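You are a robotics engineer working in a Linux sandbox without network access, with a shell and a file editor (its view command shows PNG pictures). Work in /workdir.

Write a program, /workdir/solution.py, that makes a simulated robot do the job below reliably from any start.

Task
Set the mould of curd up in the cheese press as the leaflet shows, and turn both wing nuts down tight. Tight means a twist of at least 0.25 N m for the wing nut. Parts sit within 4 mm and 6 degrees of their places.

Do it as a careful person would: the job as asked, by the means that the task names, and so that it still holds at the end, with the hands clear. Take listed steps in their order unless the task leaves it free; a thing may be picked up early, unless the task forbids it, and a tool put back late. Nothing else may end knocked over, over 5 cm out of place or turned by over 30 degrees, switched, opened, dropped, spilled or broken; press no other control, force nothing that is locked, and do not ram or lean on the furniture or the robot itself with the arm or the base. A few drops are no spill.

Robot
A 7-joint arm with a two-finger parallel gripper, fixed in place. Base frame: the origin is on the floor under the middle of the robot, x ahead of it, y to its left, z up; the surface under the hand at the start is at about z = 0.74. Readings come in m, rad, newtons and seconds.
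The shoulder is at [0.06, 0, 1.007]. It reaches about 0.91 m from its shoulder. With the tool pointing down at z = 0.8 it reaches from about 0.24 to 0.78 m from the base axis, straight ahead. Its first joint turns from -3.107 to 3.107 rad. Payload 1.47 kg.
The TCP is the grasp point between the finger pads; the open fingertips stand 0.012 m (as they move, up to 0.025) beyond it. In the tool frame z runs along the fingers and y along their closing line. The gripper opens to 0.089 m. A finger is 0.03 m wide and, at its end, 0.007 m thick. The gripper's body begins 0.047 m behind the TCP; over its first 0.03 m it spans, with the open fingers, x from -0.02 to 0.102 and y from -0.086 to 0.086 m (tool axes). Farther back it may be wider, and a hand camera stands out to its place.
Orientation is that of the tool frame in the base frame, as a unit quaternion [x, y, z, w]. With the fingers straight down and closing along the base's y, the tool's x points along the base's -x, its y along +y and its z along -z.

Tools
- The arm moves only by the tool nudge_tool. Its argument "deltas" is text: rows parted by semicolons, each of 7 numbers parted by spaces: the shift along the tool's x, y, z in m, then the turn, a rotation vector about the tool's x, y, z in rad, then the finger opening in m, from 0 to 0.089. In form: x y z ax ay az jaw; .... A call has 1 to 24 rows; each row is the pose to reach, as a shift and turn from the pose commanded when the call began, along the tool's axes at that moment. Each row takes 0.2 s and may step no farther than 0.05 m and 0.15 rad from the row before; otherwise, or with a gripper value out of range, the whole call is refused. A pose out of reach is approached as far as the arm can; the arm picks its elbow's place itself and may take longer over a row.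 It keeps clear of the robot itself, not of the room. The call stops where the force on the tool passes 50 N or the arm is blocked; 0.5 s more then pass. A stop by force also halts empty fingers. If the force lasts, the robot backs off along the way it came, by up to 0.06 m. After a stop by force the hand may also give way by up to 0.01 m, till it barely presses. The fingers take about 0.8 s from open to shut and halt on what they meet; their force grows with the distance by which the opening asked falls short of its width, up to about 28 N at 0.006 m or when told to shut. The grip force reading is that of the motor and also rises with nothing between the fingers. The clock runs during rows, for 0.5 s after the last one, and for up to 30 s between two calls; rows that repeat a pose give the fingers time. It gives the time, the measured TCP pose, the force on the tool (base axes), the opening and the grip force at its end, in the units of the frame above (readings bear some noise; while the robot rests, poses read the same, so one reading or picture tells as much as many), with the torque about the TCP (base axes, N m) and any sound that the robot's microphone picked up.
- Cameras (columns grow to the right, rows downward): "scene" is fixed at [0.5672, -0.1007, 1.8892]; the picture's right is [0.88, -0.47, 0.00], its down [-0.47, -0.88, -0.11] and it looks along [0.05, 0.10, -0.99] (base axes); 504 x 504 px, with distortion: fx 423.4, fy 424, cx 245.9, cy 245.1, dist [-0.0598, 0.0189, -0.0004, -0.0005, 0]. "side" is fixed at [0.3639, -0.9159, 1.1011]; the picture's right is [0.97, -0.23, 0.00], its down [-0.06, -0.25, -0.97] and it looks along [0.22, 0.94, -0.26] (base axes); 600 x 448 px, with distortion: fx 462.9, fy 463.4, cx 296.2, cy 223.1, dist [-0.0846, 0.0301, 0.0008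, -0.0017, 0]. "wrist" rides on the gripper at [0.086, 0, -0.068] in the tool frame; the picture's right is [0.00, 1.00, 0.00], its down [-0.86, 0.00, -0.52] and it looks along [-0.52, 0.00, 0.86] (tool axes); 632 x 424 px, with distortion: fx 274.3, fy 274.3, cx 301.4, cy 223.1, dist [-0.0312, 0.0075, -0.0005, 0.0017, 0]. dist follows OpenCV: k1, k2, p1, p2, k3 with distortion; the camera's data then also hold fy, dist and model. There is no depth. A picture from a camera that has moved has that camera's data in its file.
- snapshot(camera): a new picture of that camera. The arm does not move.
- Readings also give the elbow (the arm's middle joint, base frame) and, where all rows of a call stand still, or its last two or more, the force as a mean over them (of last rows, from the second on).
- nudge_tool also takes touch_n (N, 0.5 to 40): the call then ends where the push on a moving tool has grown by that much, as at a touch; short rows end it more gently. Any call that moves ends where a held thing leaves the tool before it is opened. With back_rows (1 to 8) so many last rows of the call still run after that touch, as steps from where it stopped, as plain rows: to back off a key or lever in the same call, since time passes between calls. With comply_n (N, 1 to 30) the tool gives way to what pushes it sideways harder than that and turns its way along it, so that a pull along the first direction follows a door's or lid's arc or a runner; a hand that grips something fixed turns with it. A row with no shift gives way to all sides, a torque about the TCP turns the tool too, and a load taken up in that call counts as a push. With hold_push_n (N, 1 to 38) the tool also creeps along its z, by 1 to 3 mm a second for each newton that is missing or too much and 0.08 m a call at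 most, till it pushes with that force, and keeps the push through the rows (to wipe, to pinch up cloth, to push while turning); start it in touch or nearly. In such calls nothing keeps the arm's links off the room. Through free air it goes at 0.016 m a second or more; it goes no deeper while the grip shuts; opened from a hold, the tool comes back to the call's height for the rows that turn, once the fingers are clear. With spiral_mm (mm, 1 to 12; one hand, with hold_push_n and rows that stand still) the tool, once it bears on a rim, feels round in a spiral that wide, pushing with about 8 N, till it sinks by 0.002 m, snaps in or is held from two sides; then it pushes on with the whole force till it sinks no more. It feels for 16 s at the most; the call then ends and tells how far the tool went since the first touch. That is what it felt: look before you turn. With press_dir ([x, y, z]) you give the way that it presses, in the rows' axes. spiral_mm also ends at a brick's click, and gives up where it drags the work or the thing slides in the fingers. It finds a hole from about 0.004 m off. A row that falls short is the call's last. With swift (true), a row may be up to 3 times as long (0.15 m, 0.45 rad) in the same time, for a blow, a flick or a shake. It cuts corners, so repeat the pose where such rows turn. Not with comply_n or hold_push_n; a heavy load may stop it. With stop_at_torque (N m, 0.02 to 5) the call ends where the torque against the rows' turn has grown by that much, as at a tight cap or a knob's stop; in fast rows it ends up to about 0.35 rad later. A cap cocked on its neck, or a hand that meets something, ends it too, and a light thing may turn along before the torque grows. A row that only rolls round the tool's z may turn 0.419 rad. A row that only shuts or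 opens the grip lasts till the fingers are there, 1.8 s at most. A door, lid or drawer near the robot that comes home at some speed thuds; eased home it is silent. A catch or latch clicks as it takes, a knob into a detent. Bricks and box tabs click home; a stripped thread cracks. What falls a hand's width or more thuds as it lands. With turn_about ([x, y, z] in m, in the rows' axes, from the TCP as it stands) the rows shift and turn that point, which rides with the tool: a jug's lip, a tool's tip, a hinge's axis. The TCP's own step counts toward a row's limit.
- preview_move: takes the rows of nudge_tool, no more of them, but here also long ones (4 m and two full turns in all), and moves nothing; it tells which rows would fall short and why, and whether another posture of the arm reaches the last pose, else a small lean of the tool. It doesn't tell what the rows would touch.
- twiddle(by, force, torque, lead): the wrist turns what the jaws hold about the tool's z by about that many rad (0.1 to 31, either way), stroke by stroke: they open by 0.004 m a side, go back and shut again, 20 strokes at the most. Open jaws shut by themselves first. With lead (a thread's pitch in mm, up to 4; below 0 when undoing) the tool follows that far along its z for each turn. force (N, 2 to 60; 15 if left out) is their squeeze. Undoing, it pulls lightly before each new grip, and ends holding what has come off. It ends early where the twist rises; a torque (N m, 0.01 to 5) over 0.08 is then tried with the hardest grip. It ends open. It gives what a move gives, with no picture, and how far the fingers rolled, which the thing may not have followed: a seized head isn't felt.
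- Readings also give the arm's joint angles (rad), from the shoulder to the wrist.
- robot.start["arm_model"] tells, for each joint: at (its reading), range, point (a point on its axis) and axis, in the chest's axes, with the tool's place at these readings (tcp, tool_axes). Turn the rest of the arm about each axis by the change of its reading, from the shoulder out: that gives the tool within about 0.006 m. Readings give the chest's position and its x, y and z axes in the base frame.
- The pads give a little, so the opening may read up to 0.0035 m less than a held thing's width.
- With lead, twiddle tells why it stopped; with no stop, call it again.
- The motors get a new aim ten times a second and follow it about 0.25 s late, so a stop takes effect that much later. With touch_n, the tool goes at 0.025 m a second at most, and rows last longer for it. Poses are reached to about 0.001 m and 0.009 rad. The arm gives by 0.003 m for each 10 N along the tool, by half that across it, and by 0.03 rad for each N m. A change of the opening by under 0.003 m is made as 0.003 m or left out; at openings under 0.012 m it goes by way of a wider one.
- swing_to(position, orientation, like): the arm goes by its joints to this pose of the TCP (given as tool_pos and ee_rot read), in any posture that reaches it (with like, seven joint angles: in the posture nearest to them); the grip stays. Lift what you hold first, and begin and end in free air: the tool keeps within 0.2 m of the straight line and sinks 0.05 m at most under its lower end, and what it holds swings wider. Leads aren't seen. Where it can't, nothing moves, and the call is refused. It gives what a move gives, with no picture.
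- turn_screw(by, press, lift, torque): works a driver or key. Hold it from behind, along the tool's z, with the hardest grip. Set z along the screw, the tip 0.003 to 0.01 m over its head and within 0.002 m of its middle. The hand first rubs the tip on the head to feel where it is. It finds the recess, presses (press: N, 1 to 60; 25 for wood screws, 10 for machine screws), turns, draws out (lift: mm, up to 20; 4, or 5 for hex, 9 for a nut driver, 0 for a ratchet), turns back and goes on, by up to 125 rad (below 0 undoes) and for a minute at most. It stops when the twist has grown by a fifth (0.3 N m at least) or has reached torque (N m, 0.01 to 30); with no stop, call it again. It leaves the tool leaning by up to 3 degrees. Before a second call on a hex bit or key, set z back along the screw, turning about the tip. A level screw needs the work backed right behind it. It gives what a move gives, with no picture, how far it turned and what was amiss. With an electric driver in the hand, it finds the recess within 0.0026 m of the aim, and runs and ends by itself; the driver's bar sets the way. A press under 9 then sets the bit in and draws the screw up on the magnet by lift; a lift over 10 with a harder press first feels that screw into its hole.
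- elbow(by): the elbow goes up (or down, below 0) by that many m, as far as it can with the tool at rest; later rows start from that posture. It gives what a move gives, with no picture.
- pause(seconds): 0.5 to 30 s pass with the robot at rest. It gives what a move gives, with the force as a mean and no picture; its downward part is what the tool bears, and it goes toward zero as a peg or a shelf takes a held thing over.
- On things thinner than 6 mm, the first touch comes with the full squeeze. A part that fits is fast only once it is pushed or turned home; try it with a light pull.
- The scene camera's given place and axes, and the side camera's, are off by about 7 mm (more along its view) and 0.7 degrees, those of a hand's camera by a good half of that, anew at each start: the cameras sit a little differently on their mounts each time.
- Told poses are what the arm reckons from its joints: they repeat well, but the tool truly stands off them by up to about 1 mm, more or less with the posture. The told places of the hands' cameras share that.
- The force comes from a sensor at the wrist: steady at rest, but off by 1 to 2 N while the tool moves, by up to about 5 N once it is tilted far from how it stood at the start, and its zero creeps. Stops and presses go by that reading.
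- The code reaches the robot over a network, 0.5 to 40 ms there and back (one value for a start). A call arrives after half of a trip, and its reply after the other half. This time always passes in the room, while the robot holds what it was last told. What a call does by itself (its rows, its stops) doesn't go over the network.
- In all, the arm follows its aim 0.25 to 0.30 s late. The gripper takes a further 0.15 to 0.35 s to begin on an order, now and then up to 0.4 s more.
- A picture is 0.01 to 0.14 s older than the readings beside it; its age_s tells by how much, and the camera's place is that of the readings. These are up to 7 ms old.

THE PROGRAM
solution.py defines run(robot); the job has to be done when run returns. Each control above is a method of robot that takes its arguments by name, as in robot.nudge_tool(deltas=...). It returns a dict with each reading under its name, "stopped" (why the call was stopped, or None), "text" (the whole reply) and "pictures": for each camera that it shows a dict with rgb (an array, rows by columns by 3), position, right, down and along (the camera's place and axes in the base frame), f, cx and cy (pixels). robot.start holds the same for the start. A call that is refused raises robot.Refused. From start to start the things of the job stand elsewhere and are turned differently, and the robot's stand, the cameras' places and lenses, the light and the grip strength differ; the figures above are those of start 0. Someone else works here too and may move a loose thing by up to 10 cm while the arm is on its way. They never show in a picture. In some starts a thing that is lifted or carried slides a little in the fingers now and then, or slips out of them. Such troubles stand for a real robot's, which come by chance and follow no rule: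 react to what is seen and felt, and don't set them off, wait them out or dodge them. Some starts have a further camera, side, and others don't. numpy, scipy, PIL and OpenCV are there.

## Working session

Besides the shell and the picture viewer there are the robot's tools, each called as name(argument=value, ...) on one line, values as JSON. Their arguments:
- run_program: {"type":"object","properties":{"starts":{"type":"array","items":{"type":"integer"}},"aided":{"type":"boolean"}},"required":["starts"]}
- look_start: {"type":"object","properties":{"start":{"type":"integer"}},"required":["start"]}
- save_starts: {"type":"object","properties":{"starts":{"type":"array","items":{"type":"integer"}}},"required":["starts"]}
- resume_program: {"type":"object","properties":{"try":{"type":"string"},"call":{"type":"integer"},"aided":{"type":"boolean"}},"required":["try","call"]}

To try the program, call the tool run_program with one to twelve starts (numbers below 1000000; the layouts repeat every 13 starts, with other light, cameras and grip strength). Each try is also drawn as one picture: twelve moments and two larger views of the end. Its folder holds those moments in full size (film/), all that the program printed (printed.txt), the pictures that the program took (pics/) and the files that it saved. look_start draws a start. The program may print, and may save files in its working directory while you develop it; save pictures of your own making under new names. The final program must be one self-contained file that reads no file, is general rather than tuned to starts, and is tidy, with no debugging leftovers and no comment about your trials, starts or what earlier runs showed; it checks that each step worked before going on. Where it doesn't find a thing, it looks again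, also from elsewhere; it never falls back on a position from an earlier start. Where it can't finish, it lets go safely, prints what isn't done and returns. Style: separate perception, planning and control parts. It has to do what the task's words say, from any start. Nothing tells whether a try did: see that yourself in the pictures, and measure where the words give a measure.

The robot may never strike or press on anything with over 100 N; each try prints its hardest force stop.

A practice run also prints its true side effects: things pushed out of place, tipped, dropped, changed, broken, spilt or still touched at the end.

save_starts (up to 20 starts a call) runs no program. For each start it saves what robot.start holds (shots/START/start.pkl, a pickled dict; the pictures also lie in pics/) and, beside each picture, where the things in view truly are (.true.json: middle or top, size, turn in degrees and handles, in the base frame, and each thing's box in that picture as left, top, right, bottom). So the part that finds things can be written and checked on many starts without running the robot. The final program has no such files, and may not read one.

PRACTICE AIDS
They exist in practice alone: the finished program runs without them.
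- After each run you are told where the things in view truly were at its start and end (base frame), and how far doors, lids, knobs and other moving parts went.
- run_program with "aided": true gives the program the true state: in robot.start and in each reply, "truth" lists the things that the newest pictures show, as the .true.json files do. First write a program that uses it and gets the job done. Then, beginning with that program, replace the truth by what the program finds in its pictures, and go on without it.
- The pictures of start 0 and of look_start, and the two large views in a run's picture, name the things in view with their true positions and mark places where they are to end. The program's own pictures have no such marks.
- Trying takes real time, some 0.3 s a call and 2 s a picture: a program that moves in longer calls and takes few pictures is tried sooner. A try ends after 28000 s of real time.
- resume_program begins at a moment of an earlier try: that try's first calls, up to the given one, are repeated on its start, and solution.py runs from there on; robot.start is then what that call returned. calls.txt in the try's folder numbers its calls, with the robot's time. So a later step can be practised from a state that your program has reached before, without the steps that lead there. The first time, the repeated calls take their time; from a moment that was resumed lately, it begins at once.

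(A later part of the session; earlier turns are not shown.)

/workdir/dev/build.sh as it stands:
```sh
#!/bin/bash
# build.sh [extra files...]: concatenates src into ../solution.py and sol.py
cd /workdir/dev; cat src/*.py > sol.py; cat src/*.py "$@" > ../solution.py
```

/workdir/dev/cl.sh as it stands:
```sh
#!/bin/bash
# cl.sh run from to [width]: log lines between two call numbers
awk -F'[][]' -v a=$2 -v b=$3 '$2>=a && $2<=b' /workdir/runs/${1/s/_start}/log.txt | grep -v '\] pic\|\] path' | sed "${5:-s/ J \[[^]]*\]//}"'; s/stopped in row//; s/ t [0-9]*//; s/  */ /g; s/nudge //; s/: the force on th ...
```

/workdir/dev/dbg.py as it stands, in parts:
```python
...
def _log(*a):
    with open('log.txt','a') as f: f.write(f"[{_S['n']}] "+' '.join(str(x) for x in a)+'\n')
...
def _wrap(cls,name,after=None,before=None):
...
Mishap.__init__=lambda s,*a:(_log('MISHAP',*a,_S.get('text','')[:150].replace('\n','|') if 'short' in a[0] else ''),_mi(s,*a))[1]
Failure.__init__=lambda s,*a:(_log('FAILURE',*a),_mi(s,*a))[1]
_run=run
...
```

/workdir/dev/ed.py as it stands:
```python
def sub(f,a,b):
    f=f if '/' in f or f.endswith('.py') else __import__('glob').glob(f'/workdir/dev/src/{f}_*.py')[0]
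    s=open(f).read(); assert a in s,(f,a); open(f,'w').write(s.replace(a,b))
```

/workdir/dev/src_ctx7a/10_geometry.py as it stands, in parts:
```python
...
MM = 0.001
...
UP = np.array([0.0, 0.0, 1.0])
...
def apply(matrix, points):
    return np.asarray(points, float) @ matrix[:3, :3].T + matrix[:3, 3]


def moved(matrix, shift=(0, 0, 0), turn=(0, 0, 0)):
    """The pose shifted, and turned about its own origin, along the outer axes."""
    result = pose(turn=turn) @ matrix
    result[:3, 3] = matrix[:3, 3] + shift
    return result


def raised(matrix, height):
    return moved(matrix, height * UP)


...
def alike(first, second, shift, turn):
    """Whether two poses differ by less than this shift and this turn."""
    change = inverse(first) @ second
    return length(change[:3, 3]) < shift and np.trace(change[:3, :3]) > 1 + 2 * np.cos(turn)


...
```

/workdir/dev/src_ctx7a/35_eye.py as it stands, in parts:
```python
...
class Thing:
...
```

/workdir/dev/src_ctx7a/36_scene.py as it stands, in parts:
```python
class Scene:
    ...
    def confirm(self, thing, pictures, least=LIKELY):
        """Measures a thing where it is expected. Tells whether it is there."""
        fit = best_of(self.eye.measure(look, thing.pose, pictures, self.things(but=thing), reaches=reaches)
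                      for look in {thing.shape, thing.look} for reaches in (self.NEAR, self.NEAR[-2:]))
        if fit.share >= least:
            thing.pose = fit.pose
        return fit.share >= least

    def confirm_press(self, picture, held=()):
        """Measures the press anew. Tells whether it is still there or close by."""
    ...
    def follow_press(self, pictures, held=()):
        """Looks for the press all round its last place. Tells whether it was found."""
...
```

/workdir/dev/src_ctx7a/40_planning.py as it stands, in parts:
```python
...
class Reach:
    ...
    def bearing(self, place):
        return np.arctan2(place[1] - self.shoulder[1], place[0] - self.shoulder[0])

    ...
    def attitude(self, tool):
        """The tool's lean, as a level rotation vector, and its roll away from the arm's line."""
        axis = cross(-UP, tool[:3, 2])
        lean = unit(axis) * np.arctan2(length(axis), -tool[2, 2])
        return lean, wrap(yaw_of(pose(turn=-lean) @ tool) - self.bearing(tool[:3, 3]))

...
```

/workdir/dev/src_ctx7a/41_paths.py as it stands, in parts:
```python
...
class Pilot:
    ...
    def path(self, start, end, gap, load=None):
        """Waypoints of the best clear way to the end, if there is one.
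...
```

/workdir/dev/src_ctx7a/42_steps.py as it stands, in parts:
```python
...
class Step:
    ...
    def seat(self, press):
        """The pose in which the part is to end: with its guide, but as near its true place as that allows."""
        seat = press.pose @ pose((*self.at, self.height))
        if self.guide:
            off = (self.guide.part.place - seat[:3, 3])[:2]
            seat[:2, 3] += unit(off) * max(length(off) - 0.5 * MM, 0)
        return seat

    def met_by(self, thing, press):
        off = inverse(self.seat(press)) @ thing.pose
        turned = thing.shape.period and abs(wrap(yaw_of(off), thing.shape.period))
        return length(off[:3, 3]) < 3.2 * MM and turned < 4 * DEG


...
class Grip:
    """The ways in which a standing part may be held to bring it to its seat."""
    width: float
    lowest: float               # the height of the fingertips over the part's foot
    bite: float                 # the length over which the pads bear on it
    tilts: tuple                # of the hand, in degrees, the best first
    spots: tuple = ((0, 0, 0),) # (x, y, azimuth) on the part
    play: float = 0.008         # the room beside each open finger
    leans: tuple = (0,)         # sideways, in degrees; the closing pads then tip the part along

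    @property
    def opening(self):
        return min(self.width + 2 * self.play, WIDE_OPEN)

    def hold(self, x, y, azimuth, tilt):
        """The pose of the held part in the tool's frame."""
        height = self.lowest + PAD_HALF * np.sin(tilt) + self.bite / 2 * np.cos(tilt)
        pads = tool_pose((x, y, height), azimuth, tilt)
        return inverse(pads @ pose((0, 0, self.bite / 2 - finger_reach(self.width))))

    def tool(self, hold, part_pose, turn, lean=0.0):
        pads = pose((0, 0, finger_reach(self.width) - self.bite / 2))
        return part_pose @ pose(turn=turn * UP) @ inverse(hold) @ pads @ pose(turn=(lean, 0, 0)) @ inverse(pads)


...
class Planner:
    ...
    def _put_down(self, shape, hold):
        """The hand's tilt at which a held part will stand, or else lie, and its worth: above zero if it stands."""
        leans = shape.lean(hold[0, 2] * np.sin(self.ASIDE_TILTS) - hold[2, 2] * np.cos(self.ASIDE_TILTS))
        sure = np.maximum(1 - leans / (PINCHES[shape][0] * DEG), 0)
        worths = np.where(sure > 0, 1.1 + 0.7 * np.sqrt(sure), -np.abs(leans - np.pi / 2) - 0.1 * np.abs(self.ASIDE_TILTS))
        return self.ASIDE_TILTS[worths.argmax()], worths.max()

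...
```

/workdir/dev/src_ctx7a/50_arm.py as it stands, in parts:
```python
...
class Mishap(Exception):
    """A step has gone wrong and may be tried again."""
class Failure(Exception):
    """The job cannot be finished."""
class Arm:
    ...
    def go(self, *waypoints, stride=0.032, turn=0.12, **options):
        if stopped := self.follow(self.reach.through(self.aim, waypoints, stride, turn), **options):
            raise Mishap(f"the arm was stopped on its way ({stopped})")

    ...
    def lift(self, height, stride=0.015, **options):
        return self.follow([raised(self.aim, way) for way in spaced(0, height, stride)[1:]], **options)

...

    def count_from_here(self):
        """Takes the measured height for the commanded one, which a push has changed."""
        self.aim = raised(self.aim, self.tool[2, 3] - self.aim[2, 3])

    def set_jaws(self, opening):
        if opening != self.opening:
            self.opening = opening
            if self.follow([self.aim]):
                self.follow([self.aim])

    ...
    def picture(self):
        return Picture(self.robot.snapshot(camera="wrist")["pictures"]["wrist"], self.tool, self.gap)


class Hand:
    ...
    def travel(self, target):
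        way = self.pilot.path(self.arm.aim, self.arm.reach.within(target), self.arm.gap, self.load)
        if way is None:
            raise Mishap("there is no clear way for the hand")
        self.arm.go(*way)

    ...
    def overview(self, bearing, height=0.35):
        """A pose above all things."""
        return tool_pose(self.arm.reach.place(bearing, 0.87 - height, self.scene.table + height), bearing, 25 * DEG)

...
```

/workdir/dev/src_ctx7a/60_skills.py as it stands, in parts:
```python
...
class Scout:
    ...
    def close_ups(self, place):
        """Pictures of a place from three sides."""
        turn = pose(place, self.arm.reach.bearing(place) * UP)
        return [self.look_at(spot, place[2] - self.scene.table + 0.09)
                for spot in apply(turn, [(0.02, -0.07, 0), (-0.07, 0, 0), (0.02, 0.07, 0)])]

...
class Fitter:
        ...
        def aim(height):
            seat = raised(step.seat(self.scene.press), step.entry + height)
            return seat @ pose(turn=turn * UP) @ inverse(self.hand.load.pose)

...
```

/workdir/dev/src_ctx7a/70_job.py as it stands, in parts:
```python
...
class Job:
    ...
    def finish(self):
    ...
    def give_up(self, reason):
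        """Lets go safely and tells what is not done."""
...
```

```bash
cd /workdir/dev; cat src/60_skills.py src/70_job.py
```

```text
# ======================================================================================
# Control: skills
# ======================================================================================

class Scout:
    """Moves the camera about to find the things."""
    LARGE = {BOARD: 1, TRAY: 1, BAR: 2, MOULD: 1, FOLLOWER: 1, BLOCK: 1, CUP: 1, LEAFLET: 1}
    SMALL = {WASHER: 2, NUT: 2, SPRING: 2}

    def __init__(self, hand):
        self.hand, self.arm, self.scene, self.eye = hand, hand.arm, hand.scene, hand.scene.eye
        self.middle = self.arm.reach.place(0.1, 0.54, self.scene.table)
        self.examined = []      # the places at which the thing that is sought was not

    def survey(self):
        self.arm.lift(max(self.scene.table + 0.36 - self.arm.tool[2, 3], 0.0), stride=0.03)
        wide = self._sweep((-28, 8, 40))
        self.eye.align_on_fingers(wide)
        if not self._take_stock(wide):
            self._take_stock(wide + self._sweep((-50, -10, 25, 60)))
        if not self.scene.press:
            raise Failure("the press is nowhere to be seen")
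        for board in self.scene.stock(BOARD):
            close = [self.look_at(board.place, 0.16)]
            for shape, count in self.SMALL.items():
                self.scene.discover(shape, close, board.place, 0.2, count)

    def _sweep(self, degrees):
        first, *rest = sorted(np.array(degrees) * DEG, reverse=bool(self.arm.tool[1, 3] > 0))
        self.arm.swing(self.hand.overview(first))
        pictures = [self.arm.picture()]
        for bearing in rest:
            self.arm.go(self.hand.overview(bearing))
            pictures.append(self.arm.picture())
        return pictures

    def _take_stock(self, wide):
        """Finds the press and the large things. Tells whether none is missing."""
        if not self.scene.press and not self._find_press(wide):
            return False
        for shape, count in self.LARGE.items():
            self.scene.discover(shape, wide, self.middle, 0.6, count)
        return all(len(self.scene.stock(shape)) == count for shape, count in self.LARGE.items())

    def _find_press(self, wide):
        """Finds the press, and with it how the camera sits on the hand."""
        fits = self.eye.search(PRESS, wide, self.middle, 0.4)
        if not fits or best_of(fits).share < 0.2:
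            return False
        rough, close = best_of(fits).pose, []
        for azimuth in self.arm.reach.bearing(rough[:3, 3]) + np.array([100, 0, -100]) * DEG:
            self.arm.go(self.arm.reach.within(tool_pose(apply(rough, (0, -0.03, 0.3)), azimuth)))
            close.append(self.arm.picture())
        fit = self.eye.calibrate(rough, wide + close)
        if fit.share >= Scene.SURE:
            self.scene.press, self.scene.table = Thing(PRESS, fit.pose), fit.pose[2, 3]
        return fit.share >= Scene.SURE

    def look_at(self, place, height):
        """A picture of a place with the fingers so high over the table, or as much higher as they must be."""
        self.hand.unwind()
        opening = self.arm.opening if self.hand.load else WIDE_OPEN
        self.hand.travel(self.hand.pilot.viewpoint(place, self.scene.table + height, opening))
        self.arm.set_jaws(opening)
        return self.arm.picture()

    def close_ups(self, place):
        """Pictures of a place from three sides."""
        turn = pose(place, self.arm.reach.bearing(place) * UP)
        return [self.look_at(spot, place[2] - self.scene.table + 0.09)
                for spot in apply(turn, [(0.02, -0.07, 0), (-0.07, 0, 0), (0.02, 0.07, 0)])]

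    def find(self, shape):
        """Looks for one more such thing: where one was last seen, round about, then all over the table."""
        scene, reach = self.scene, self.arm.reach
        near = scene.last_seen.get(shape, self.middle)
        around = [near + 0.12 * heading(reach.bearing(near) + turn) for turn in np.array([60, 180, 300]) * DEG]
        farther = [reach.place(bearing, radius, scene.table) for radius in (0.42, 0.68)
                   for bearing in spaced(-0.85, 0.95, 0.25 / radius)]
        for spot in [near, *around, *sorted(farther, key=lambda spot: length(spot - near))]:
            picture = self.look_at(np.array([*spot[:2], scene.table]), 0.18)
            if length((spot - scene.press.place)[:2]) < 0.22:
                self.check_press(picture)
            scene.refresh(picture)
            places = [place for place in scene.suspects(shape, picture, spot)
                      if sum(length(place - other) < 0.03 for other in self.examined) < 2]
            for place in places[:2]:
                self.examined.append(place)
                if scene.examine(shape, self.close_ups(place), place):
                    self.examined.clear()
                    return
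        raise Failure(f"a {shape.name} is nowhere to be seen")

    def check_press(self, picture):
        """Makes sure where the press is; if the picture does not show it, from above. Tells whether it did."""
        held = [self.hand.held()] if self.hand.load else []
        if self.scene.confirm_press(picture, held):
            return True
        picture = self.look_at(apply(self.scene.press.pose, (0, -0.04, 0)), 0.33)
        if not self.scene.follow_press([picture], held and [self.hand.held()]):
            raise Mishap("the press is not to be seen where it was")
        return False

    def check_seat(self, step, pictures=None):
        """Looks whether the step's part sits in its place, and notes what it sees."""
        scene, part = self.scene, Thing(step.shape, step.seat(self.scene.press))
        if pictures is None:
            pictures = self.close_ups(part.middle)
            scene.follow_press(pictures)
        if step.part:
            scene.forget(step.part)
        seen = scene.confirm(part, pictures, Scene.LIKELY if step.part else Scene.SURE)
        step.part = part if seen and step.met_by(part, scene.press) else None
        if seen:
            (scene.seated if step.part else scene.loose).append(part)


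class Fitter:
    """Picks the parts up and puts them in their places."""
    PEG = 0.028                 # the lift that takes a part off a peg

    def __init__(self, hand, scout):
        self.hand, self.scout = hand, scout
        self.arm, self.scene, self.planner = hand.arm, hand.scene, Planner(hand.pilot)
        self.grasp = None

    def fetch(self, step):
        """Takes up a part for the step. Tells whether it is held so that it can be seated."""
        seat = step.seat(self.scene.press)
        thing = min(self.scene.stock(step.shape),
                    key=lambda thing: (not thing.fallen, length((thing.pose - seat)[:2, 3])))
        self.grasp = None
        try:
            self._approach(thing, step)
            self._take(thing)
        except Mishap:
            self.scene.forget(thing)
            self.planner.failed += [self.grasp.tool] if self.grasp else []
            raise
        if not self.hand.rise(self.PEG, force=15):
            raise Mishap(f"the {thing.shape.name} did not come up")
        if self.grasp.seat_turn is None:
            self.set_aside()
        return self.hand.load is not None

    def _approach(self, thing, step):
        """Brings the open hand over a thing, and follows it if it has been moved."""
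        for attempt in range(5):
            grasp = (not thing.fallen and self.planner.grasp(thing, step)) or self.planner.pinch(thing)
            if grasp is None:
                raise Mishap(f"there is no way to grip the {thing.shape.name}")
            hover = raised(grasp.tool, self.planner.over(thing, grasp.tool, grasp.width))
            self.arm.set_jaws(min(grasp.opening, self.arm.opening))
            self.hand.travel(hover)
            if not attempt and self.hand.unwind(1.6):
                self.hand.travel(hover)
            self.arm.set_jaws(grasp.opening)
            planned, picture = thing.pose, self.arm.picture()
            self.scene.refresh(picture)
            if not self.scene.confirm(thing, [picture]):
                raise Mishap(f"the {thing.shape.name} was no longer where it had been")
            if thing.fallen:
                if not alike(planned, thing.pose, 0.008, 0.3):
                    break
                thing.pose = planned
            if alike(planned, thing.pose, 0.006, 0.15):
                grasp.tool = thing.pose @ inverse(planned) @ grasp.tool
                self.grasp = grasp
                return
        raise Mishap(f"the {thing.shape.name} does not stay in its place")

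    def _take(self, thing):
        """Goes down over the thing, closes the fingers on it and measures how it is held."""
        arm, scene, grasp = self.arm, self.scene, self.grasp
        depth, planned = self.planner.over(thing, grasp.tool, grasp.width) - 0.025, thing.pose
        arm.settle(raised(grasp.tool, depth))
        arm.lower([(depth - 0.005, 5 * MM), (depth, MM)], force=6)
        if not alike(arm.tool, grasp.tool, 2.5 * MM, 0.03):
            raise Mishap(f"the fingers met something at the {thing.shape.name}")
        if not thing.fallen:
            arm.settle(grasp.tool)
            if not scene.confirm(thing, [arm.picture()]) or not alike(planned, thing.pose, 0.004, 0.15):
                raise Mishap(f"the {thing.shape.name} was not between the fingers")
        arm.set_jaws(max(grasp.width - (0.014 if thing.fallen else 0.008), 0))
        if not arm.opening + 2 * MM < arm.gap < grasp.width + (0.008 if thing.fallen else 0.002):
            raise Mishap(f"the fingers did not close on the {thing.shape.name}")
        thing.pose = grasp.tool @ grasp.hold
        if not thing.fallen:
            scene.confirm(thing, [arm.picture()])
        self.hand.load = Thing(thing.shape, inverse(arm.tool) @ thing.pose)
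        scene.forget(thing)

    def line_up(self, step, turn):
        """Brings the held part to just over the mouth of its seat."""
        def aim(height):
            seat = raised(step.seat(self.scene.press), step.entry + height)
            return seat @ pose(turn=turn * UP) @ inverse(self.hand.load.pose)

        for _ in range(2):
            self.hand.travel(aim(self.planner.HOVER))
            picture = self.arm.picture()
            self.scene.follow_slide(self.hand.load, picture)
            if self.scout.check_press(picture) and alike(self.arm.tool, aim(self.planner.HOVER), 0.015, 0.1):
                break
        else:
            self.hand.travel(aim(self.planner.HOVER))
        self.arm.go(aim(3 * MM), stride=5 * MM, touch_n=6)
        self.arm.settle(aim(3 * MM))

    def seat(self, step):
        """Lowers the held part into its seat, feeling for the mouth if it catches there, and lets go."""
        arm, scene = self.arm, self.scene
        self.line_up(step, self.grasp.seat_turn)
        beyond = 0.5 * MM if step.mouth == ROD_TOP else step.slack + 2 * MM

        def above():
            return self.hand.held().place[2] - scene.table - step.height

        for _ in range(4):
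            arm.lower([(min(8 * MM, above()), MM), (above() - step.slack, 4 * MM), (above() + beyond, MM)], force=4)
            if not self.hand.holds() or above() < step.slack / 2:
                break
            if above() > max(step.slack, step.entry - 4 * MM):
                arm.bear_down([arm.aim] * 3, 3, spiral_mm=3)
        if not self.hand.holds() or abs(above()) > step.slack:
            raise Mishap(f"the {step.shape.name} did not go down to its seat")
        step.part = Thing(step.shape, step.seat(scene.press))
        scene.seated.append(step.part)
        self._release()
        picture = arm.picture()
        scene.confirm_press(picture)
        plain = scene.confirm(step.part, [picture]) and step.met_by(step.part, scene.press)
        if not plain:
            self.scout.check_seat(step)
        if not step.part:
            raise Mishap(f"the {step.shape.name} does not sit in its place")

    def _release(self):
        """Lets go of the held thing and lifts the hand off it."""
        height = self.planner.over(self.hand.held(), self.arm.tool, self.grasp.width)
        self.arm.set_jaws(self.grasp.opening)
        self.hand.load = None
        self.arm.lift(height)

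    def set_aside(self):
        """Puts the held thing down on a free place of the table, upright if it can."""
        target = self.planner.aside(self.hand.load, self.grasp, self.arm.tool[:3, 3])
        if target is None:
            raise Failure(f"there is no room to put the {self.hand.load.shape.name} down")
        self.hand.travel(raised(target, 0.03))
        self.arm.lower([(0.022, 4 * MM), (0.036, MM)], force=3)
        self.scene.forget(self.hand.held())
        self._release()

    def back_off(self):
        """After a mishap, frees the hand and lifts it clear. Tells whether it had lost what it held."""
        arm, hand = self.arm, self.hand
        lost = hand.load is not None and not hand.holds()
        if hand.holds() and hand.rise(5 * MM, force=20):
            try:
                self.set_aside()
            except Mishap:
                hand.unwind(1.6 if hand.holds() else np.inf)
                raise
            return False
        if hand.load:
            self.scene.forget(hand.held())
            hand.load = None
        arm.set_jaws(max(arm.opening, min(arm.gap + 0.012, WIDE_OPEN)))
        hand.rise(0.02, force=20)
        return lost


class Tightener:
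    """Starts the wing nuts on their rods and turns them down, half a turn at a stroke."""
    PITCH = 1.5 * MM
    TIGHT = 0.35                # N m at rest, with a margin over what is asked for
    STOP = 0.48                 # N m while turning; more than it takes to slip the hub in the pads
    WIDE = 0.064                # the opening at which the fingers pass the wings
    BRISK, GENTLE = 0.14, 0.05  # the roll in one row

    def __init__(self, fitter):
        self.fitter, self.hand, self.arm, self.scene = fitter, fitter.hand, fitter.arm, fitter.scene
        self.hold = GRIPS[NUT].hold(0, 0, 0, 0)
        self.felt = np.zeros(3)     # how far the rods are felt to stand from where they are seen

    def start(self, step):
        """Puts the held nut on its rod, turns it till it has taken the thread, and runs it down."""
        arm = self.arm
        for attempt in range(3):
            seat = step.seat(self.scene.press)
            self.fitter.line_up(step, arm.reach.bearing(seat[:3, 3]) + np.pi / 2 - yaw_of(seat))
            idle = arm.force[2]
            if not arm.lower([(0.011, 0.5 * MM)], force=4) or not self.hand.holds():
                break
            if attempt:
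                arm.bear_down([arm.aim] * 3, 3, spiral_mm=2)
            arm.bear_down([arm.aim @ pose(turn=roll * UP) for roll in spaced(0, np.pi, self.BRISK)[1:]], 3)
            nut = self.hand.held()
            if self.hand.holds() and self._stands_pull(idle):
                step.part, self.hand.load = nut, None
                self.scene.seated.append(nut)
                arm.set_jaws(self.WIDE)
                arm.count_from_here()
                while nut.place[2] - seat[2, 3] > self.PITCH / 2 and self._stroke(step, self.BRISK) < self.TIGHT / 2:
                    pass
                arm.lift(0.03)
                return
        raise Mishap("the wing nut did not take the thread")

    def _stands_pull(self, idle):
        """Pulls a little at a time. Tells whether the nut holds the hand back."""
        height = self.arm.tool[2, 3]
        for _ in range(7):
            self.arm.follow([raised(self.arm.aim, 0.8 * MM)] * 3)
            if self.arm.tool[2, 3] - height > 2.5 * MM:
                break
            if self.arm.force[2] < idle - 2:
                self.arm.follow([raised(self.arm.aim, -0.8 * MM)])
                return True
        return False

    def _tool(self, step, roll, height=0.0):
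        place = apply(self.scene.press.pose, (*step.at, 0)) + self.felt
        place[2] = step.part.place[2] + height
        return pose(place, (self.arm.reach.bearing(place) + roll) * UP) @ inverse(self.hold)

    def _roll(self, step):
        """The roll, far back, at which the wings lie between the fingers."""
        return wrap(yaw_of(step.part.pose) - self.arm.reach.bearing(step.part.place) - 0.83, np.pi) + 0.83

    def _stroke(self, step, pace):
        """Takes a new grip on the hub and turns it. Gives the twist that it stood at the end."""
        arm, nut, first = self.arm, step.part, self._roll(step)
        rolls = spaced(arm.reach.attitude(arm.aim)[1], first, self.BRISK)[1:]
        if arm.follow([self._tool(step, roll) for roll in rolls]):
            raise Mishap("the fingers met the wing nut")
        idle_force, idle = arm.force, arm.moment[2]
        arm.set_jaws(GRIPS[NUT].width - 0.008)
        if abs(arm.gap - GRIPS[NUT].width) > 0.004:
            raise Mishap("the fingers did not close on the wing nut's hub")
        lead = self.PITCH / (2 * np.pi)
        rolls = [first - 0.01, first - 0.03, *spaced(first - 0.06, -np.pi / 2, pace * 1.06)]
        for rows in np.array_split(rolls, -(-len(rolls) // arm.MOST_ROWS)):
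            rise = max(self.STOP - (arm.moment[2] - idle), 0.1)
            if arm.follow([self._tool(step, roll, (roll - first) * lead) for roll in rows], stop_at_torque=rise):
                self._lean_on(idle)
                break
        else:
            self.felt += np.clip(0.15 * MM * (arm.force - idle_force), -0.6 * MM, 0.6 * MM) * [1, 1, 0]
        twist, turned = arm.moment[2] - idle, first - arm.reach.attitude(arm.tool)[1]
        nut.pose = moved(nut.pose, -turned * lead * UP, -turned * UP)
        arm.set_jaws(self.WIDE)
        return twist

    def _lean_on(self, idle):
        """Raises the twist little by little, at rest, till it is as great as is wanted."""
        for _ in range(6):
            if self.arm.moment[2] - idle < self.TIGHT:
                self.arm.follow([self.arm.aim @ pose(turn=0.007 * UP)] * 3)

    def _visit(self, step):
        """Looks how a nut stands, then turns it on. Tells whether it is tight, and whether it was so before."""
        arm = self.arm
        self.hand.travel(self._tool(step, self._roll(step), 0.035))
        arm.set_jaws(self.WIDE)
        picture = arm.picture()
        if not self.fitter.scout.check_press(picture):
            self.hand.travel(self._tool(step, self._roll(step), 0.035))
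            picture = arm.picture()
        self.scene.follow_turn(step.part, picture)
        arm.go(self._tool(step, self._roll(step), 0.03))
        arm.go(self._tool(step, self._roll(step)), stride=5 * MM, touch_n=6)
        height = step.part.place[2]
        tight = any(self._stroke(step, self.GENTLE) >= self.TIGHT for _ in range(2))
        arm.lift(0.035)
        return tight, tight and height - step.part.place[2] < self.PITCH / 8

    def tighten(self, steps):
        """Turns the nuts by turns, till one is found still tight after the other has been made so."""
        other_tight = False
        for visit in range(24):
            tight, was_tight = self._visit(steps[visit % 2])
            if was_tight and other_tight:
                return
            other_tight = tight
        raise Failure("the wing nuts do not get tight")


# ======================================================================================
# Control: the job
# ======================================================================================

class Job:
    TABLE = 0.74                # roughly; it is measured along with the press
    MOST_MISHAPS = 30
    MOST_HANDLINGS = 14         # of parts for one step

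    def __init__(self, robot):
        self.scene = Scene(Eye(), self.TABLE)
        self.hand = Hand(Arm(robot), self.scene)
        self.scout = Scout(self.hand)
        self.fitter = Fitter(self.hand, self.scout)
        self.tightener = Tightener(self.fitter)
        self.steps = leaflet_steps()
        self.handlings = Counter()
        self.tight = False

    def open_steps(self):
        return [step for step in self.steps if not step.part]

    def advance(self):
        """Does the first open step, or brings a part for it into a better position."""
        steps = self.open_steps()
        for shape, count in Counter(step.shape for step in steps).items():
            while len(self.scene.stock(shape)) < count:
                self.scout.find(shape)
        self.handlings[steps[0]] += 1
        if self.handlings[steps[0]] > self.MOST_HANDLINGS:
            raise Failure(f"the {steps[0].shape.name} could not be brought to its seat")
        self.hand.unwind()
        if self.fitter.fetch(steps[0]):
            (self.tightener.start if steps[0].shape is NUT else self.fitter.seat)(steps[0])

    def recover(self):
        """Frees the hand. If a part has fallen near the press, looks what has become of the seats."""
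        fell_from = self.hand.load and self.hand.held().middle
        if self.fitter.back_off() and length((fell_from - self.scene.press.place)[:2]) < 0.2:
            current = self.open_steps()[0]
            for step in self.steps[:2] if current.shape in (TRAY, MOULD) else ():
                if step.part:
                    self.scout.check_seat(step)
            near = length((fell_from - apply(self.scene.press.pose, (*current.at, 0)))[:2]) < 0.04
            if near and current is self.open_steps()[0] and current.shape is not NUT:
                self.scout.check_seat(current)

    def work(self):
        """Does all that is still to be done."""
        if not self.scene.press:
            self.scout.survey()
        while self.open_steps():
            self.advance()
        if not self.tight:
            self.tightener.tighten([step for step in self.steps if step.shape is NUT])
            self.tight = True
        self.hand.travel(self.hand.overview(self.hand.arm.reach.bearing(self.scene.press.place), 0.42))

    def finish(self):
        for mishaps in range(self.MOST_MISHAPS):
            try:
                if mishaps:
                    self.recover()
                return self.work()
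            except Mishap as mishap:
                print(f"Trying again: {mishap}.")
        raise Failure("too much went wrong")

    def give_up(self, reason):
        """Lets go safely and tells what is not done."""
        try:
            self.fitter.back_off()
        except (Mishap, Failure) as trouble:
            print(f"The hand could not be cleared: {trouble}.")
        missing = [f"{step.shape.name} not seated" for step in self.open_steps()]
        print(f"Not done, since {reason}: {', '.join(missing + ['wing nuts not tight'] * (not self.tight))}.")


def run(robot):
    job = Job(robot)
    try:
        job.finish()
        print("The press is set up and both wing nuts are tight.")
    except Failure as failure:
        job.give_up(failure)
```

```bash
cd /workdir/dev; ./cl.sh 019s25 280 296 200; ls /workdir/runs/019_start25 /workdir/runs/019_start25/film; ls /workdir/runs | tail -12
```

```text
[280] 6 touch=15 -> [ 604.2 -373. 801.6] F [ 0.7 -0.3 -0.2] M [ 4. 10. 0.] gap 29.5 
[281] 19 -> [ 680.1 -182. 1037.1] F [ 0.3 -0.9 -0.2] M [12. 5. -1.] gap 29.5 
[282] in_hand washer [0. 0. 0.] [ 0. -0. -0.] 0.78 0.76 0.76 0.18 0.18 err[-0.5 -0.3 -0.6]
[282] confirm_press 0.52 0.54 d [-0.2 -0. 0. ] 0.02 err[ 0.4 -0.1 -1.2] yaw 0.4
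[283] 5 touch=6 -> [ 679.9 -181.5 1015.7] F [ 0.2 -0.2 0.1] M [ 3. 4. -1.] gap 29.5 
[284] 1 -> [ 680. -181.5 1015.6] F [ 0.2 -0.2 0. ] M [ 2. 5. -1.] gap 29.5 
[285] 1 -> [ 680. -181.3 1014.3] F [ 0.2 -0.3 0.3] M [ 4. 4. -1.] gap 29.5 
[286] 1 -> [ 681.4 -182.4 1014.4] F [-0.2 -0.6 0. ] M [ 8. -2. -1.] gap 29.5 
[287] 15 touch=4 -> [ 680.1 -182.2 1010.3] F [-0.4 -0.2 0. ] M [3. 2. 0.] gap 29.5 STOP 8 touch
[288] 3 hold_=3 spira=3 -> [ 679.1 -181.6 993.9] F [ 0.4 -5. 2.6] M [ 0. 0. -1.] gap 29.5 
[288] TEXT clock: 482.5 | tool_pos: [0.6791, -0.1816, 0.9939] | ee_rot: [0.992, -0.128, 0.001, 0.002] | force: [0.4, -5.0, 2.6] | mean force: [-0.38, -0.45, 2.15] | moment: [0.0, 0.0, -0.01] | finger_
[289] 1 -> [ 678.9 -181.8 993.7] F [-0.1 -0.7 -0.1] M [10. 0. 0.] gap 41.8 
[290] 4 -> [ 680.5 -177.4 1039.1] F [ 0.3 -0.4 0.2] M [5. 4. 0.] gap 41.8 
[291] confirm_press 0.48 0.49 d [-0.1 0. 0. ] 0.01 err[ 0.3 -0.1 -1.2] yaw 0.4
[291] confirm washer 0.89 0.88 d [-0.2 0.5 0. ] err[ 0.5 0.5 -0.7]
[291] seated washer [ 81.6 -0.3 230. ] r[0. 0. 0.]
[291] ===== wing nut 553
[291] grasp wing nut tilt 0 roll -1.5 bend 1.2 spare 18 0.0s
[292] 1 -> [ 680.4 -177.5 1039.1] F [ 0.5 -0.6 0.2] M [ 8. 7. -1.] gap 36.7 
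[293] 18 -> [ 613. -440.1 834.4] F [ 0.1 -0.8 0.6] M [10. 1. -2.] gap 36.7 
[293] MISHAP the arm was stopped on its way (it fell short) clock: 491.2|tool_pos: [0.613, -0.4401, 0.8344]|ee_rot: [-0.454, 0.891, 0.002, 0.001]|force: [0.1, -0.8, 0.6]|moment: [0.1, 0.01, -0.02]|fin
[294] 1 -> [ 612.6 -440. 833.9] F [ 0.1 -0.7 0. ] M [10. 2. -1.] gap 49.0 
[295] 4 touch=20 -> [ 612.5 -439.8 853.9] F [ 0. -0.6 -0.4] M [ 7. 2. -2.] gap 49.0 
[295] ===== wing nut 557
[295] FIND wing nut [ 609.2 -444.9 759.8]
[296] 18 -> [ 561.5 -406.8 918.4] F [-0.1 -0.3 -0.3] M [ 3. -2. 2.] gap 49.0 
/workdir/runs/019_start25:
calls.txt
film
film.png
log.txt
pics
printed.txt
rec.pkl
solution.py

/workdir/runs/019_start25/film:
00_0s.png
01_55s.png
02_80s.png
03_116s.png
04_160s.png
05_231s.png
06_290s.png
07_405s.png
08_509s.png
09_714s.png
10_839s.png
11_954s.png
018_start16
018_start18
018_start19
018_start20
019_start16
019_start17
019_start21
019_start22
019_start23
019_start24
019_start25
019_start26
```

```bash
cd /workdir/dev; grep -E '^\[29[1-4]\]' /workdir/runs/019_start25/log.txt | cut -c1-260; sed -n 291,296p /workdir/runs/019_start25/calls.txt | cut -c1-400; cat /workdir/runs/019_start25/printed.txt
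```

```text
[291] pic 68 
[291] confirm_press 0.48 0.49 d [-0.1  0.   0. ] 0.01  err[ 0.3 -0.1 -1.2] yaw 0.4
[291] confirm washer 0.89 0.88 d [-0.2  0.5  0. ]  err[ 0.5  0.5 -0.7]
[291] seated washer [ 81.6  -0.3 230. ] r[0. 0. 0.]
[291] ===== wing nut 553
[291] grasp wing nut tilt 0 roll -1.5 bend 1.2 spare 18 0.0s
[292]     nudge 1  -> [ 680.4 -177.5 1039.1] F [ 0.5 -0.6  0.2] M [ 8.  7. -1.] gap 36.7 t 487 J [-0.   0.7 -0.5  0.8  0.3  1.6 -0.2] 
[292] path (18, np.float64(1.028)) 0.4s
[293]     nudge 18  -> [ 613.  -440.1  834.4] F [ 0.1 -0.8  0.6] M [10.  1. -2.] gap 36.7 t 491 J [-0.4  1.2 -0.7  0.8  0.7  1.4  1.3] 
[293] MISHAP the arm was stopped on its way (it fell short) clock: 491.2|tool_pos: [0.613, -0.4401, 0.8344]|ee_rot: [-0.454, 0.891, 0.002, 0.001]|force: [0.1, -0.8, 0.6]|moment: [0.1, 0.01, -0.02]|finger_gap: 0
[294]     nudge 1  -> [ 612.6 -440.   833.9] F [ 0.1 -0.7  0. ] M [10.  2. -1.] gap 49.0 t 492 J [-0.4  1.2 -0.7  0.8  0.7  1.4  1.3] 
291 485.4 s snapshot
292 486.7 s nudge_tool
293 491.2 s nudge_tool
294 492.4 s nudge_tool
295 493.8 s nudge_tool
296 498.0 s nudge_tool
Trying again: the arm was stopped on its way (stopped in row 12: the held thing left the tool; the commanded pose is now the measured one).
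Trying again: the arm was stopped on its way (it fell short).
The press is set up and both wing nuts are tight.
```

View /workdir/runs/019_start25/film.png

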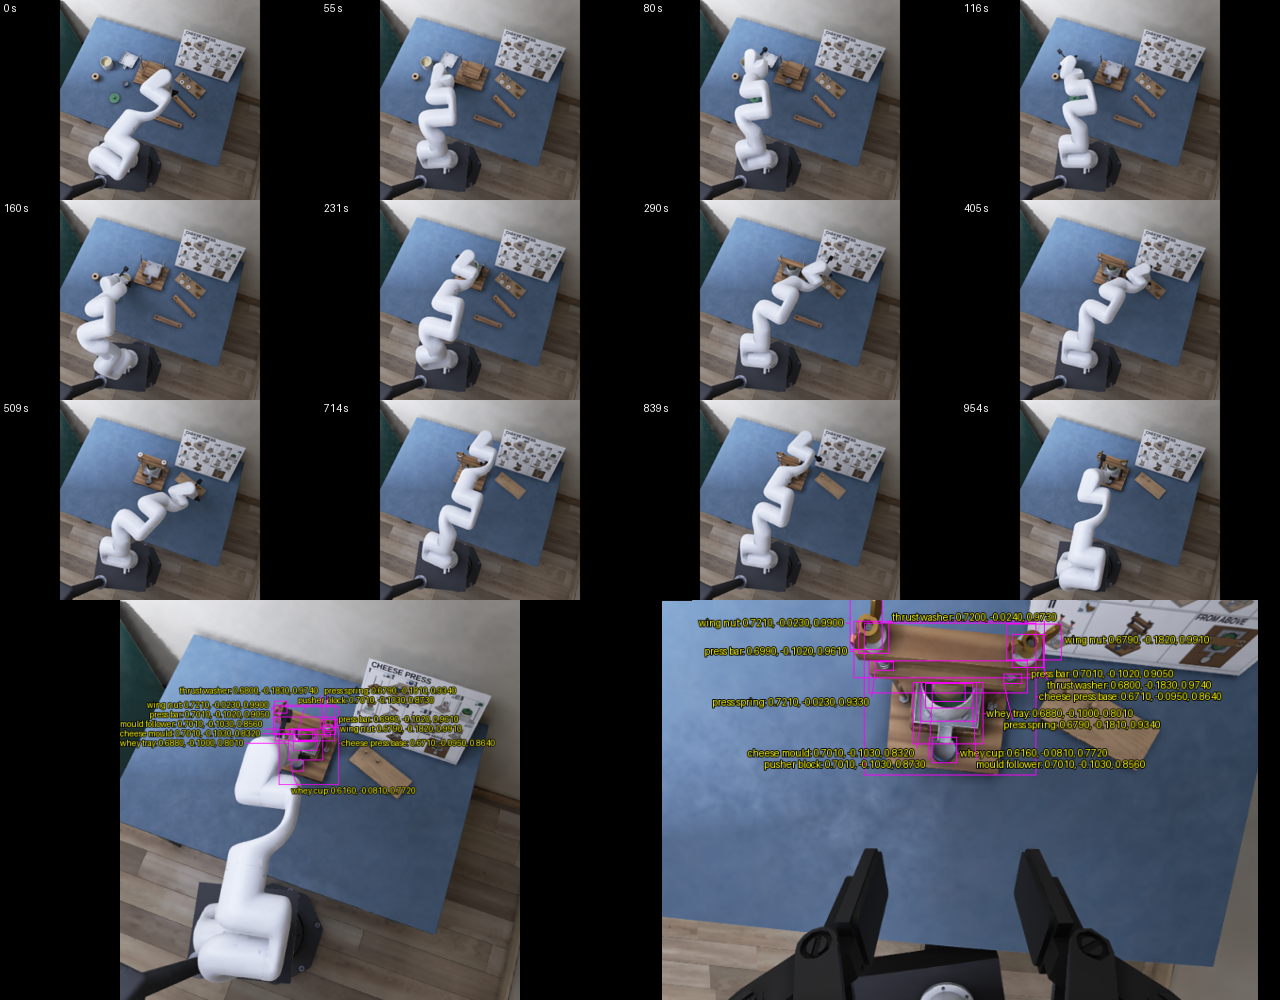

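```bash
cd /workdir/dev; grep -E '^\[2(8[3-9]|90)\]' /workdir/runs/019_start25/log.txt | cut -c1-260; echo; for d in /workdir/runs/01[89]*; do grep -A4 'spira=' $d/log.txt | grep -v TEXT | grep nudge | sed 's/  */ /g; s/ M .*J/ J/' | cut -c1-150 | head -9; done | head -90
```

```text
[283]     nudge 5 touch=6 -> [ 679.9 -181.5 1015.7] F [ 0.2 -0.2  0.1] M [ 3.  4. -1.] gap 29.5 t 456 J [ 0.   0.7 -0.6  0.9  0.4  1.6 -0.2] 
[284]     nudge 1  -> [ 680.  -181.5 1015.6] F [ 0.2 -0.2  0. ] M [ 2.  5. -1.] gap 29.5 t 457 J [ 0.   0.7 -0.6  0.9  0.4  1.6 -0.2] 
[285]     nudge 1  -> [ 680.  -181.3 1014.3] F [ 0.2 -0.3  0.3] M [ 4.  4. -1.] gap 29.5 t 458 J [ 0.   0.7 -0.6  0.9  0.4  1.6 -0.2] 
[286]     nudge 1  -> [ 681.4 -182.4 1014.4] F [-0.2 -0.6  0. ] M [ 8. -2. -1.] gap 29.5 t 459 J [-0.   0.7 -0.6  0.9  0.4  1.6 -0.2] 
[287]     nudge 15 touch=4 -> [ 680.1 -182.2 1010.3] F [-0.4 -0.2  0. ] M [3. 2. 0.] gap 29.5 t 461 J [ 0.   0.7 -0.6  1.   0.4  1.5 -0.2] STOP stopped in row 8: the force on the tool changed by as much a
[288]     nudge 3 hold_=3 spira=3 -> [ 679.1 -181.6  993.9] F [ 0.4 -5.   2.6] M [ 0.  0. -1.] gap 29.5 t 482 J [ 0.   0.7 -0.5  1.1  0.3  1.5 -0.2] 
[288]       TEXT clock: 482.5 | tool_pos: [0.6791, -0.1816, 0.9939] | ee_rot: [0.992, -0.128, 0.001, 0.002] | force: [0.4, -5.0, 2.6] | mean force: [-0.38, -0.45, 2.15] | moment: [0.0, 0.0, -0.01] | finger_gap: 0.0295 | gripper_for
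[289]     nudge 1  -> [ 678.9 -181.8  993.7] F [-0.1 -0.7 -0.1] M [10.  0.  0.] gap 41.8 t 484 J [ 0.   0.7 -0.5  1.1  0.3  1.5 -0.2] 
[290]     nudge 4  -> [ 680.5 -177.4 1039.1] F [ 0.3 -0.4  0.2] M [5. 4. 0.] gap 41.8 t 485 J [-0.   0.7 -0.5  0.8  0.3  1.6 -0.2] 

[323] nudge 3 hold_=3 spira=3 -> [585. 281.5 994.7] F [-0.5 0.9 1.4] J [ 0.3 0.4 0.3 1.4 -0.1 1.3 0.1] STOP stopped in row 3: it sank and bears again,
[324] nudge 1 -> [585. 281.5 994.5] F [-1. 0.1 0. ] J [ 0.3 0.4 0.3 1.4 -0.1 1.3 0.1] 
[325] nudge 4 -> [ 585.1 281.3 1040.8] F [-1.1 0.3 -0.5] J [ 0.3 0.4 0.3 1.3 -0.1 1.5 0. ] 
[341] nudge 3 hold_=3 spira=3 -> [583. 117.5 995.7] F [-1.4 -0.1 0.6] J [ 0.1 0.2 0.2 1.7 -0. 1.2 -0. ] STOP stopped in row 3: it sank and bears again
[342] nudge 1 -> [583.1 117.5 995.7] F [-1. -0.1 -0.3] J [ 0.1 0.2 0.2 1.7 -0. 1.2 -0. ] 
[343] nudge 4 -> [ 582.2 117.4 1042.7] F [-1.1 0. -0.4] J [ 0.1 0.2 0.2 1.6 -0. 1.4 -0. ] 
[328] nudge 3 hold_=3 spira=3 -> [ 639.2 -116.5 995.3] F [ 0.4 -1.8 1.9] J [-0.5 0.4 0.4 1.4 -0.2 1.3 0. ] 
[329] nudge 1 -> [ 638.8 -114.4 994.2] F [-1.3 -0.3 0.5] J [-0.5 0.4 0.4 1.4 -0.2 1.3 0. ] 
[330] nudge 4 -> [ 638.9 -115.1 1040.5] F [-0.8 -0.1 -0.7] J [-0.5 0.4 0.4 1.3 -0.2 1.4 0. ] 
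[288] nudge 3 hold_=3 spira=3 -> [ 679.1 -181.6 993.9] F [ 0.4 -5. 2.6] J [ 0. 0.7 -0.5 1.1 0.3 1.5 -0.2] 
[289] nudge 1 -> [ 678.9 -181.8 993.7] F [-0.1 -0.7 -0.1] J [ 0. 0.7 -0.5 1.1 0.3 1.5 -0.2] 
[290] nudge 4 -> [ 680.5 -177.4 1039.1] F [ 0.3 -0.4 0.2] J [-0. 0.7 -0.5 0.8 0.3 1.6 -0.2] 
[273] nudge 3 hold_=3 spira=3 -> [633.8 -69.3 994.7] F [-1.2 0.6 0.6] J [-0.7 0.5 0.8 1.5 -0.3 1.3 0.2] STOP stopped in row 3: it sank and bears again
[274] nudge 1 -> [633.7 -69.3 994.5] F [-1.2 0.4 -0.3] J [-0.7 0.5 0.8 1.5 -0.3 1.3 0.2] 
[275] nudge 4 -> [ 634. -70.1 1041.8] F [-1.1 0.1 -1. ] J [-0.7 0.4 0.8 1.4 -0.3 1.4 0.2] 
```

```bash
cd /workdir/dev; cat ed.py; ./build.sh; awk 'length>110 {n++} length>120 {m++} END {print n, m, NR}' sol.py; awk 'length>116 {print FILENAME": "FNR": "length}' src/*.py | tr '\n' ' '; python -m pyflakes sol.py 2>&1 | head; python -m pycodestyle --version 2>&1 | head -1
```

```text
def sub(f,a,b):
    f=f if '/' in f or f.endswith('.py') else __import__('glob').glob(f'/workdir/dev/src/{f}_*.py')[0]
    s=open(f).read(); assert a in s,(f,a); open(f,'w').write(s.replace(a,b))
30 1 2177
src/36_scene.py: 93: 118 src/41_paths.py: 70: 119 src/41_paths.py: 104: 117 src/41_paths.py: 142: 120 src/41_paths.py: 143: 120 src/42_steps.py: 190: 123 src/60_skills.py: 305: 117 
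python3.13: No module named pyflakes
python3.13: No module named pycodestyle
```

```bash
cd /workdir/dev; cat > /tmp/e.py <<'EOF'
import sys; sys.path.insert(0,'/workdir/dev')
from ed import sub
sub('50','''    def count_from_here(self):
        """Takes the measured height for the commanded one, which a push has changed."""
        self.aim = raised(self.aim, self.tool[2, 3] - self.aim[2, 3])
''','''    def count_from_here(self, axes=UP):
        """Takes the measured place for the commanded one, along the axes in which a push has changed it."""
        self.aim = moved(self.aim, (self.tool - self.aim)[:3, 3] * axes)
''')
sub('60','''        self.hand.load = None
        self.arm.lift(height)
''','''        self.hand.load = None
        self.arm.lift(height)
        if not alike(self.arm.tool, self.arm.aim, 2 * MM, 0.03):
            self.arm.count_from_here(np.ones(3))
''')
sub('50','''raise Mishap(f"the arm was stopped on its way ({stopped})")''','''raise Mishap(f"a move did not end as planned ({stopped.split(';')[0]})")''')
sub('42','''    width: float
    lowest: float               # the height of the fingertips over the part's foot
    bite: float                 # the length over which the pads bear on it
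    tilts: tuple                # of the hand, in degrees, the best first
    spots: tuple = ((0, 0, 0),) # (x, y, azimuth) on the part
    play: float = 0.008         # the room beside each open finger
    leans: tuple = (0,)         # sideways, in degrees; the closing pads then tip the part along
''','''    width: float
    lowest: float                   # the height of the fingertips over the part's foot
    bite: float                     # the length over which the pads bear on it
    tilts: tuple                    # of the hand, in degrees, the best first
    spots: tuple = ((0, 0, 0),)     # (x, y, azimuth) on the part
    play: float = 0.008             # the room beside each open finger
    leans: tuple = (0,)             # sideways, in degrees; the closing pads then tip the part along
''')
sub('42','''        worths = np.where(sure > 0, 1.1 + 0.7 * np.sqrt(sure), -np.abs(leans - np.pi / 2) - 0.1 * np.abs(self.ASIDE_TILTS))
''','''        lying = -np.abs(leans - np.pi / 2) - 0.1 * np.abs(self.ASIDE_TILTS)
        worths = np.where(sure > 0, 1.1 + 0.7 * np.sqrt(sure), lying)
''')
sub('60','''        self.felt = np.zeros(3)     # how far the rods are felt to stand from where they are seen
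''','''        self.felt = np.zeros(3)     # how far the rods are felt to stand from where they are seen
        self.twists = {}            # for each nut's step, the twist that it last stood
''')
sub('60','''        twist, turned = arm.moment[2] - idle, first - arm.reach.attitude(arm.tool)[1]
        nut.pose = moved(nut.pose, -turned * lead * UP, -turned * UP)
        arm.set_jaws(self.WIDE)
        return twist
''','''        self.twists[step], turned = arm.moment[2] - idle, first - arm.reach.attitude(arm.tool)[1]
        nut.pose = moved(nut.pose, -turned * lead * UP, -turned * UP)
        arm.set_jaws(self.WIDE)
        return self.twists[step]
''')
sub('70','''        self.hand.travel(self.hand.overview(self.hand.arm.reach.bearing(self.scene.press.place), 0.42))
''','''        self.stand_clear()

    def stand_clear(self):
        """Takes the hand away, and makes sure of the cup, the one part that the nuts do not clamp."""
        cup, clear = self.steps[0], self.hand.overview(self.hand.arm.reach.bearing(self.scene.press.place), 0.42)
        self.hand.travel(clear)
        self.scout.verify(cup, self.hand.arm.picture())
        self.hand.travel(clear)
        if not cup.part:
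            raise Failure(f"the {cup.shape.name} has left its place")
''')
sub('60','''        picture = arm.picture()
        scene.confirm_press(picture)
        plain = scene.confirm(step.part, [picture]) and step.met_by(step.part, scene.press)
        if not plain:
            self.scout.check_seat(step)
        if not step.part:
''','''        self.scout.verify(step, arm.picture())
        if not step.part:
''')
sub('60','''    def check_seat(self, step, pictures=None):
        """Looks whether the step's part sits in its place, and notes what it sees."""
        scene, part = self.scene, Thing(step.shape, step.seat(self.scene.press))
        if pictures is None:
            pictures = self.close_ups(part.middle)
            scene.follow_press(pictures)
        if step.part:
''','''    def verify(self, step, picture):
        """Makes sure of a seated part, with a closer look if the picture leaves a doubt."""
        self.scene.confirm_press(picture)
        if not (self.scene.confirm(step.part, [picture]) and step.met_by(step.part, self.scene.press)):
            self.check_seat(step)

    def check_seat(self, step):
        """Looks from three sides whether the step's part sits in its place, and notes what it sees."""
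        scene = self.scene
        pictures = self.close_ups(apply(step.seat(scene.press), step.shape.middle))
        scene.follow_press(pictures)
        part = Thing(step.shape, step.seat(scene.press))
        if step.part:
''')
sub('70','''        job.finish()
        print("The press is set up and both wing nuts are tight.")
    except Failure as failure:
        job.give_up(failure)
''','''        job.finish()
    except Exception as reason:     # whatever has gone wrong, the hand has to let go safely
        job.give_up(reason)
    else:
        twists = " and ".join(f"{twist:.2f}" for twist in job.tightener.twists.values())
        print(f"The press is set up, and its wing nuts stand a twist of {twists} N m.")
''')
sub('dbg.py','''Failure.__init__=lambda''','''_wrap(Job,'give_up',before=lambda s,r:_log('GIVE_UP',_tb.format_exc()[-900:]))
Failure.__init__=lambda''')
EOF
python /tmp/e.py; ./build.sh; python -c "import sol"; awk 'length>112 {print FILENAME": "FNR": "$0}' src/*.py; grep -n "check_seat" src/*.py
```

```text
src/20_models.py: 193:                  details=[ring(0.0069, 0.036, ANY), ring(0.0368, 0.002, GREEN)], sides=[partial(flanks, knob, ANY)],
src/30_perception.py: 98:         along, across = length(self.picture.colours(self.found + ways) - self.picture.colours(self.found - ways))
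src/35_eye.py: 119:         return picture.shows(apply(inverse(self.camera(picture)), points), self._screens(picture, others)).mean()
src/35_eye.py: 140:             fits.append(self.measure(shape, moved(best @ jolt, deeper), pictures, others, self.FREE, (6, 4, 3, 2)))
src/36_scene.py: 93:         gap = min(thing.skin[:, 2].min() - self.table, *(other.distance(thing.skin).min() for other in self.things()))
src/41_paths.py: 70:             tool = self.reach.within(tool_pose(self.reach.place(bearing, max(radius - ahead, 0.27), z), bearing, tilt))
src/41_paths.py: 97:                 waypoints = [moved(tool, (corner - tool[:3, 3]) * [1, 1, 0]) for tool, corner in zip(turns, detour)]
src/41_paths.py: 104:         widest = np.where(np.arange(points.shape[1]) < (len(load.skin) if load else 0), Terrain.NARROW, Terrain.WIDE)
src/41_paths.py: 142:             way = [self.reach.within(tool) for before, tool in zip(way, way[1:]) if not alike(before, tool, 1e-4, 1e-3)]
src/41_paths.py: 143:             if all(self.room(tool, gap, things, load) > cramped for tool in self.reach.through(start, way, 0.015, 0.1)):
src/42_steps.py: 187:         """The hand's tilt at which a held part will stand, or else lie, and its worth: above zero if it stands."""
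src/42_steps.py: 206:             for depth in set(np.minimum([0.012, 0.008, 0.005, 0.003], (floor - corners[:, 2].min()) / pads[2, 2])):
src/42_steps.py: 249:                          for radius in np.arange(0.36, 0.7, 0.03) for bearing in np.arange(-1, 1, 0.03 / radius)])
src/50_arm.py: 132:         return tool_pose(self.arm.reach.place(bearing, 0.87 - height, self.scene.table + height), bearing, 25 * DEG)
src/60_skills.py: 226:             arm.lower([(min(8 * MM, above()), MM), (above() - step.slack, 4 * MM), (above() + beyond, MM)], force=4)
src/60_skills.py: 310:                 while nut.place[2] - seat[2, 3] > self.PITCH / 2 and self._stroke(step, self.BRISK) < self.TIGHT / 2:
src/60_skills.py: 351:             if arm.follow([self._tool(step, roll, (roll - first) * lead) for roll in rows], stop_at_torque=rise):
src/70_job.py: 61:         cup, clear = self.steps[0], self.hand.overview(self.hand.arm.reach.bearing(self.scene.press.place), 0.42)
src/60_skills.py:108:            self.check_seat(step)
src/60_skills.py:110:    def check_seat(self, step):
src/70_job.py:43:                    self.scout.check_seat(step)
src/70_job.py:46:                self.scout.check_seat(current)
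```

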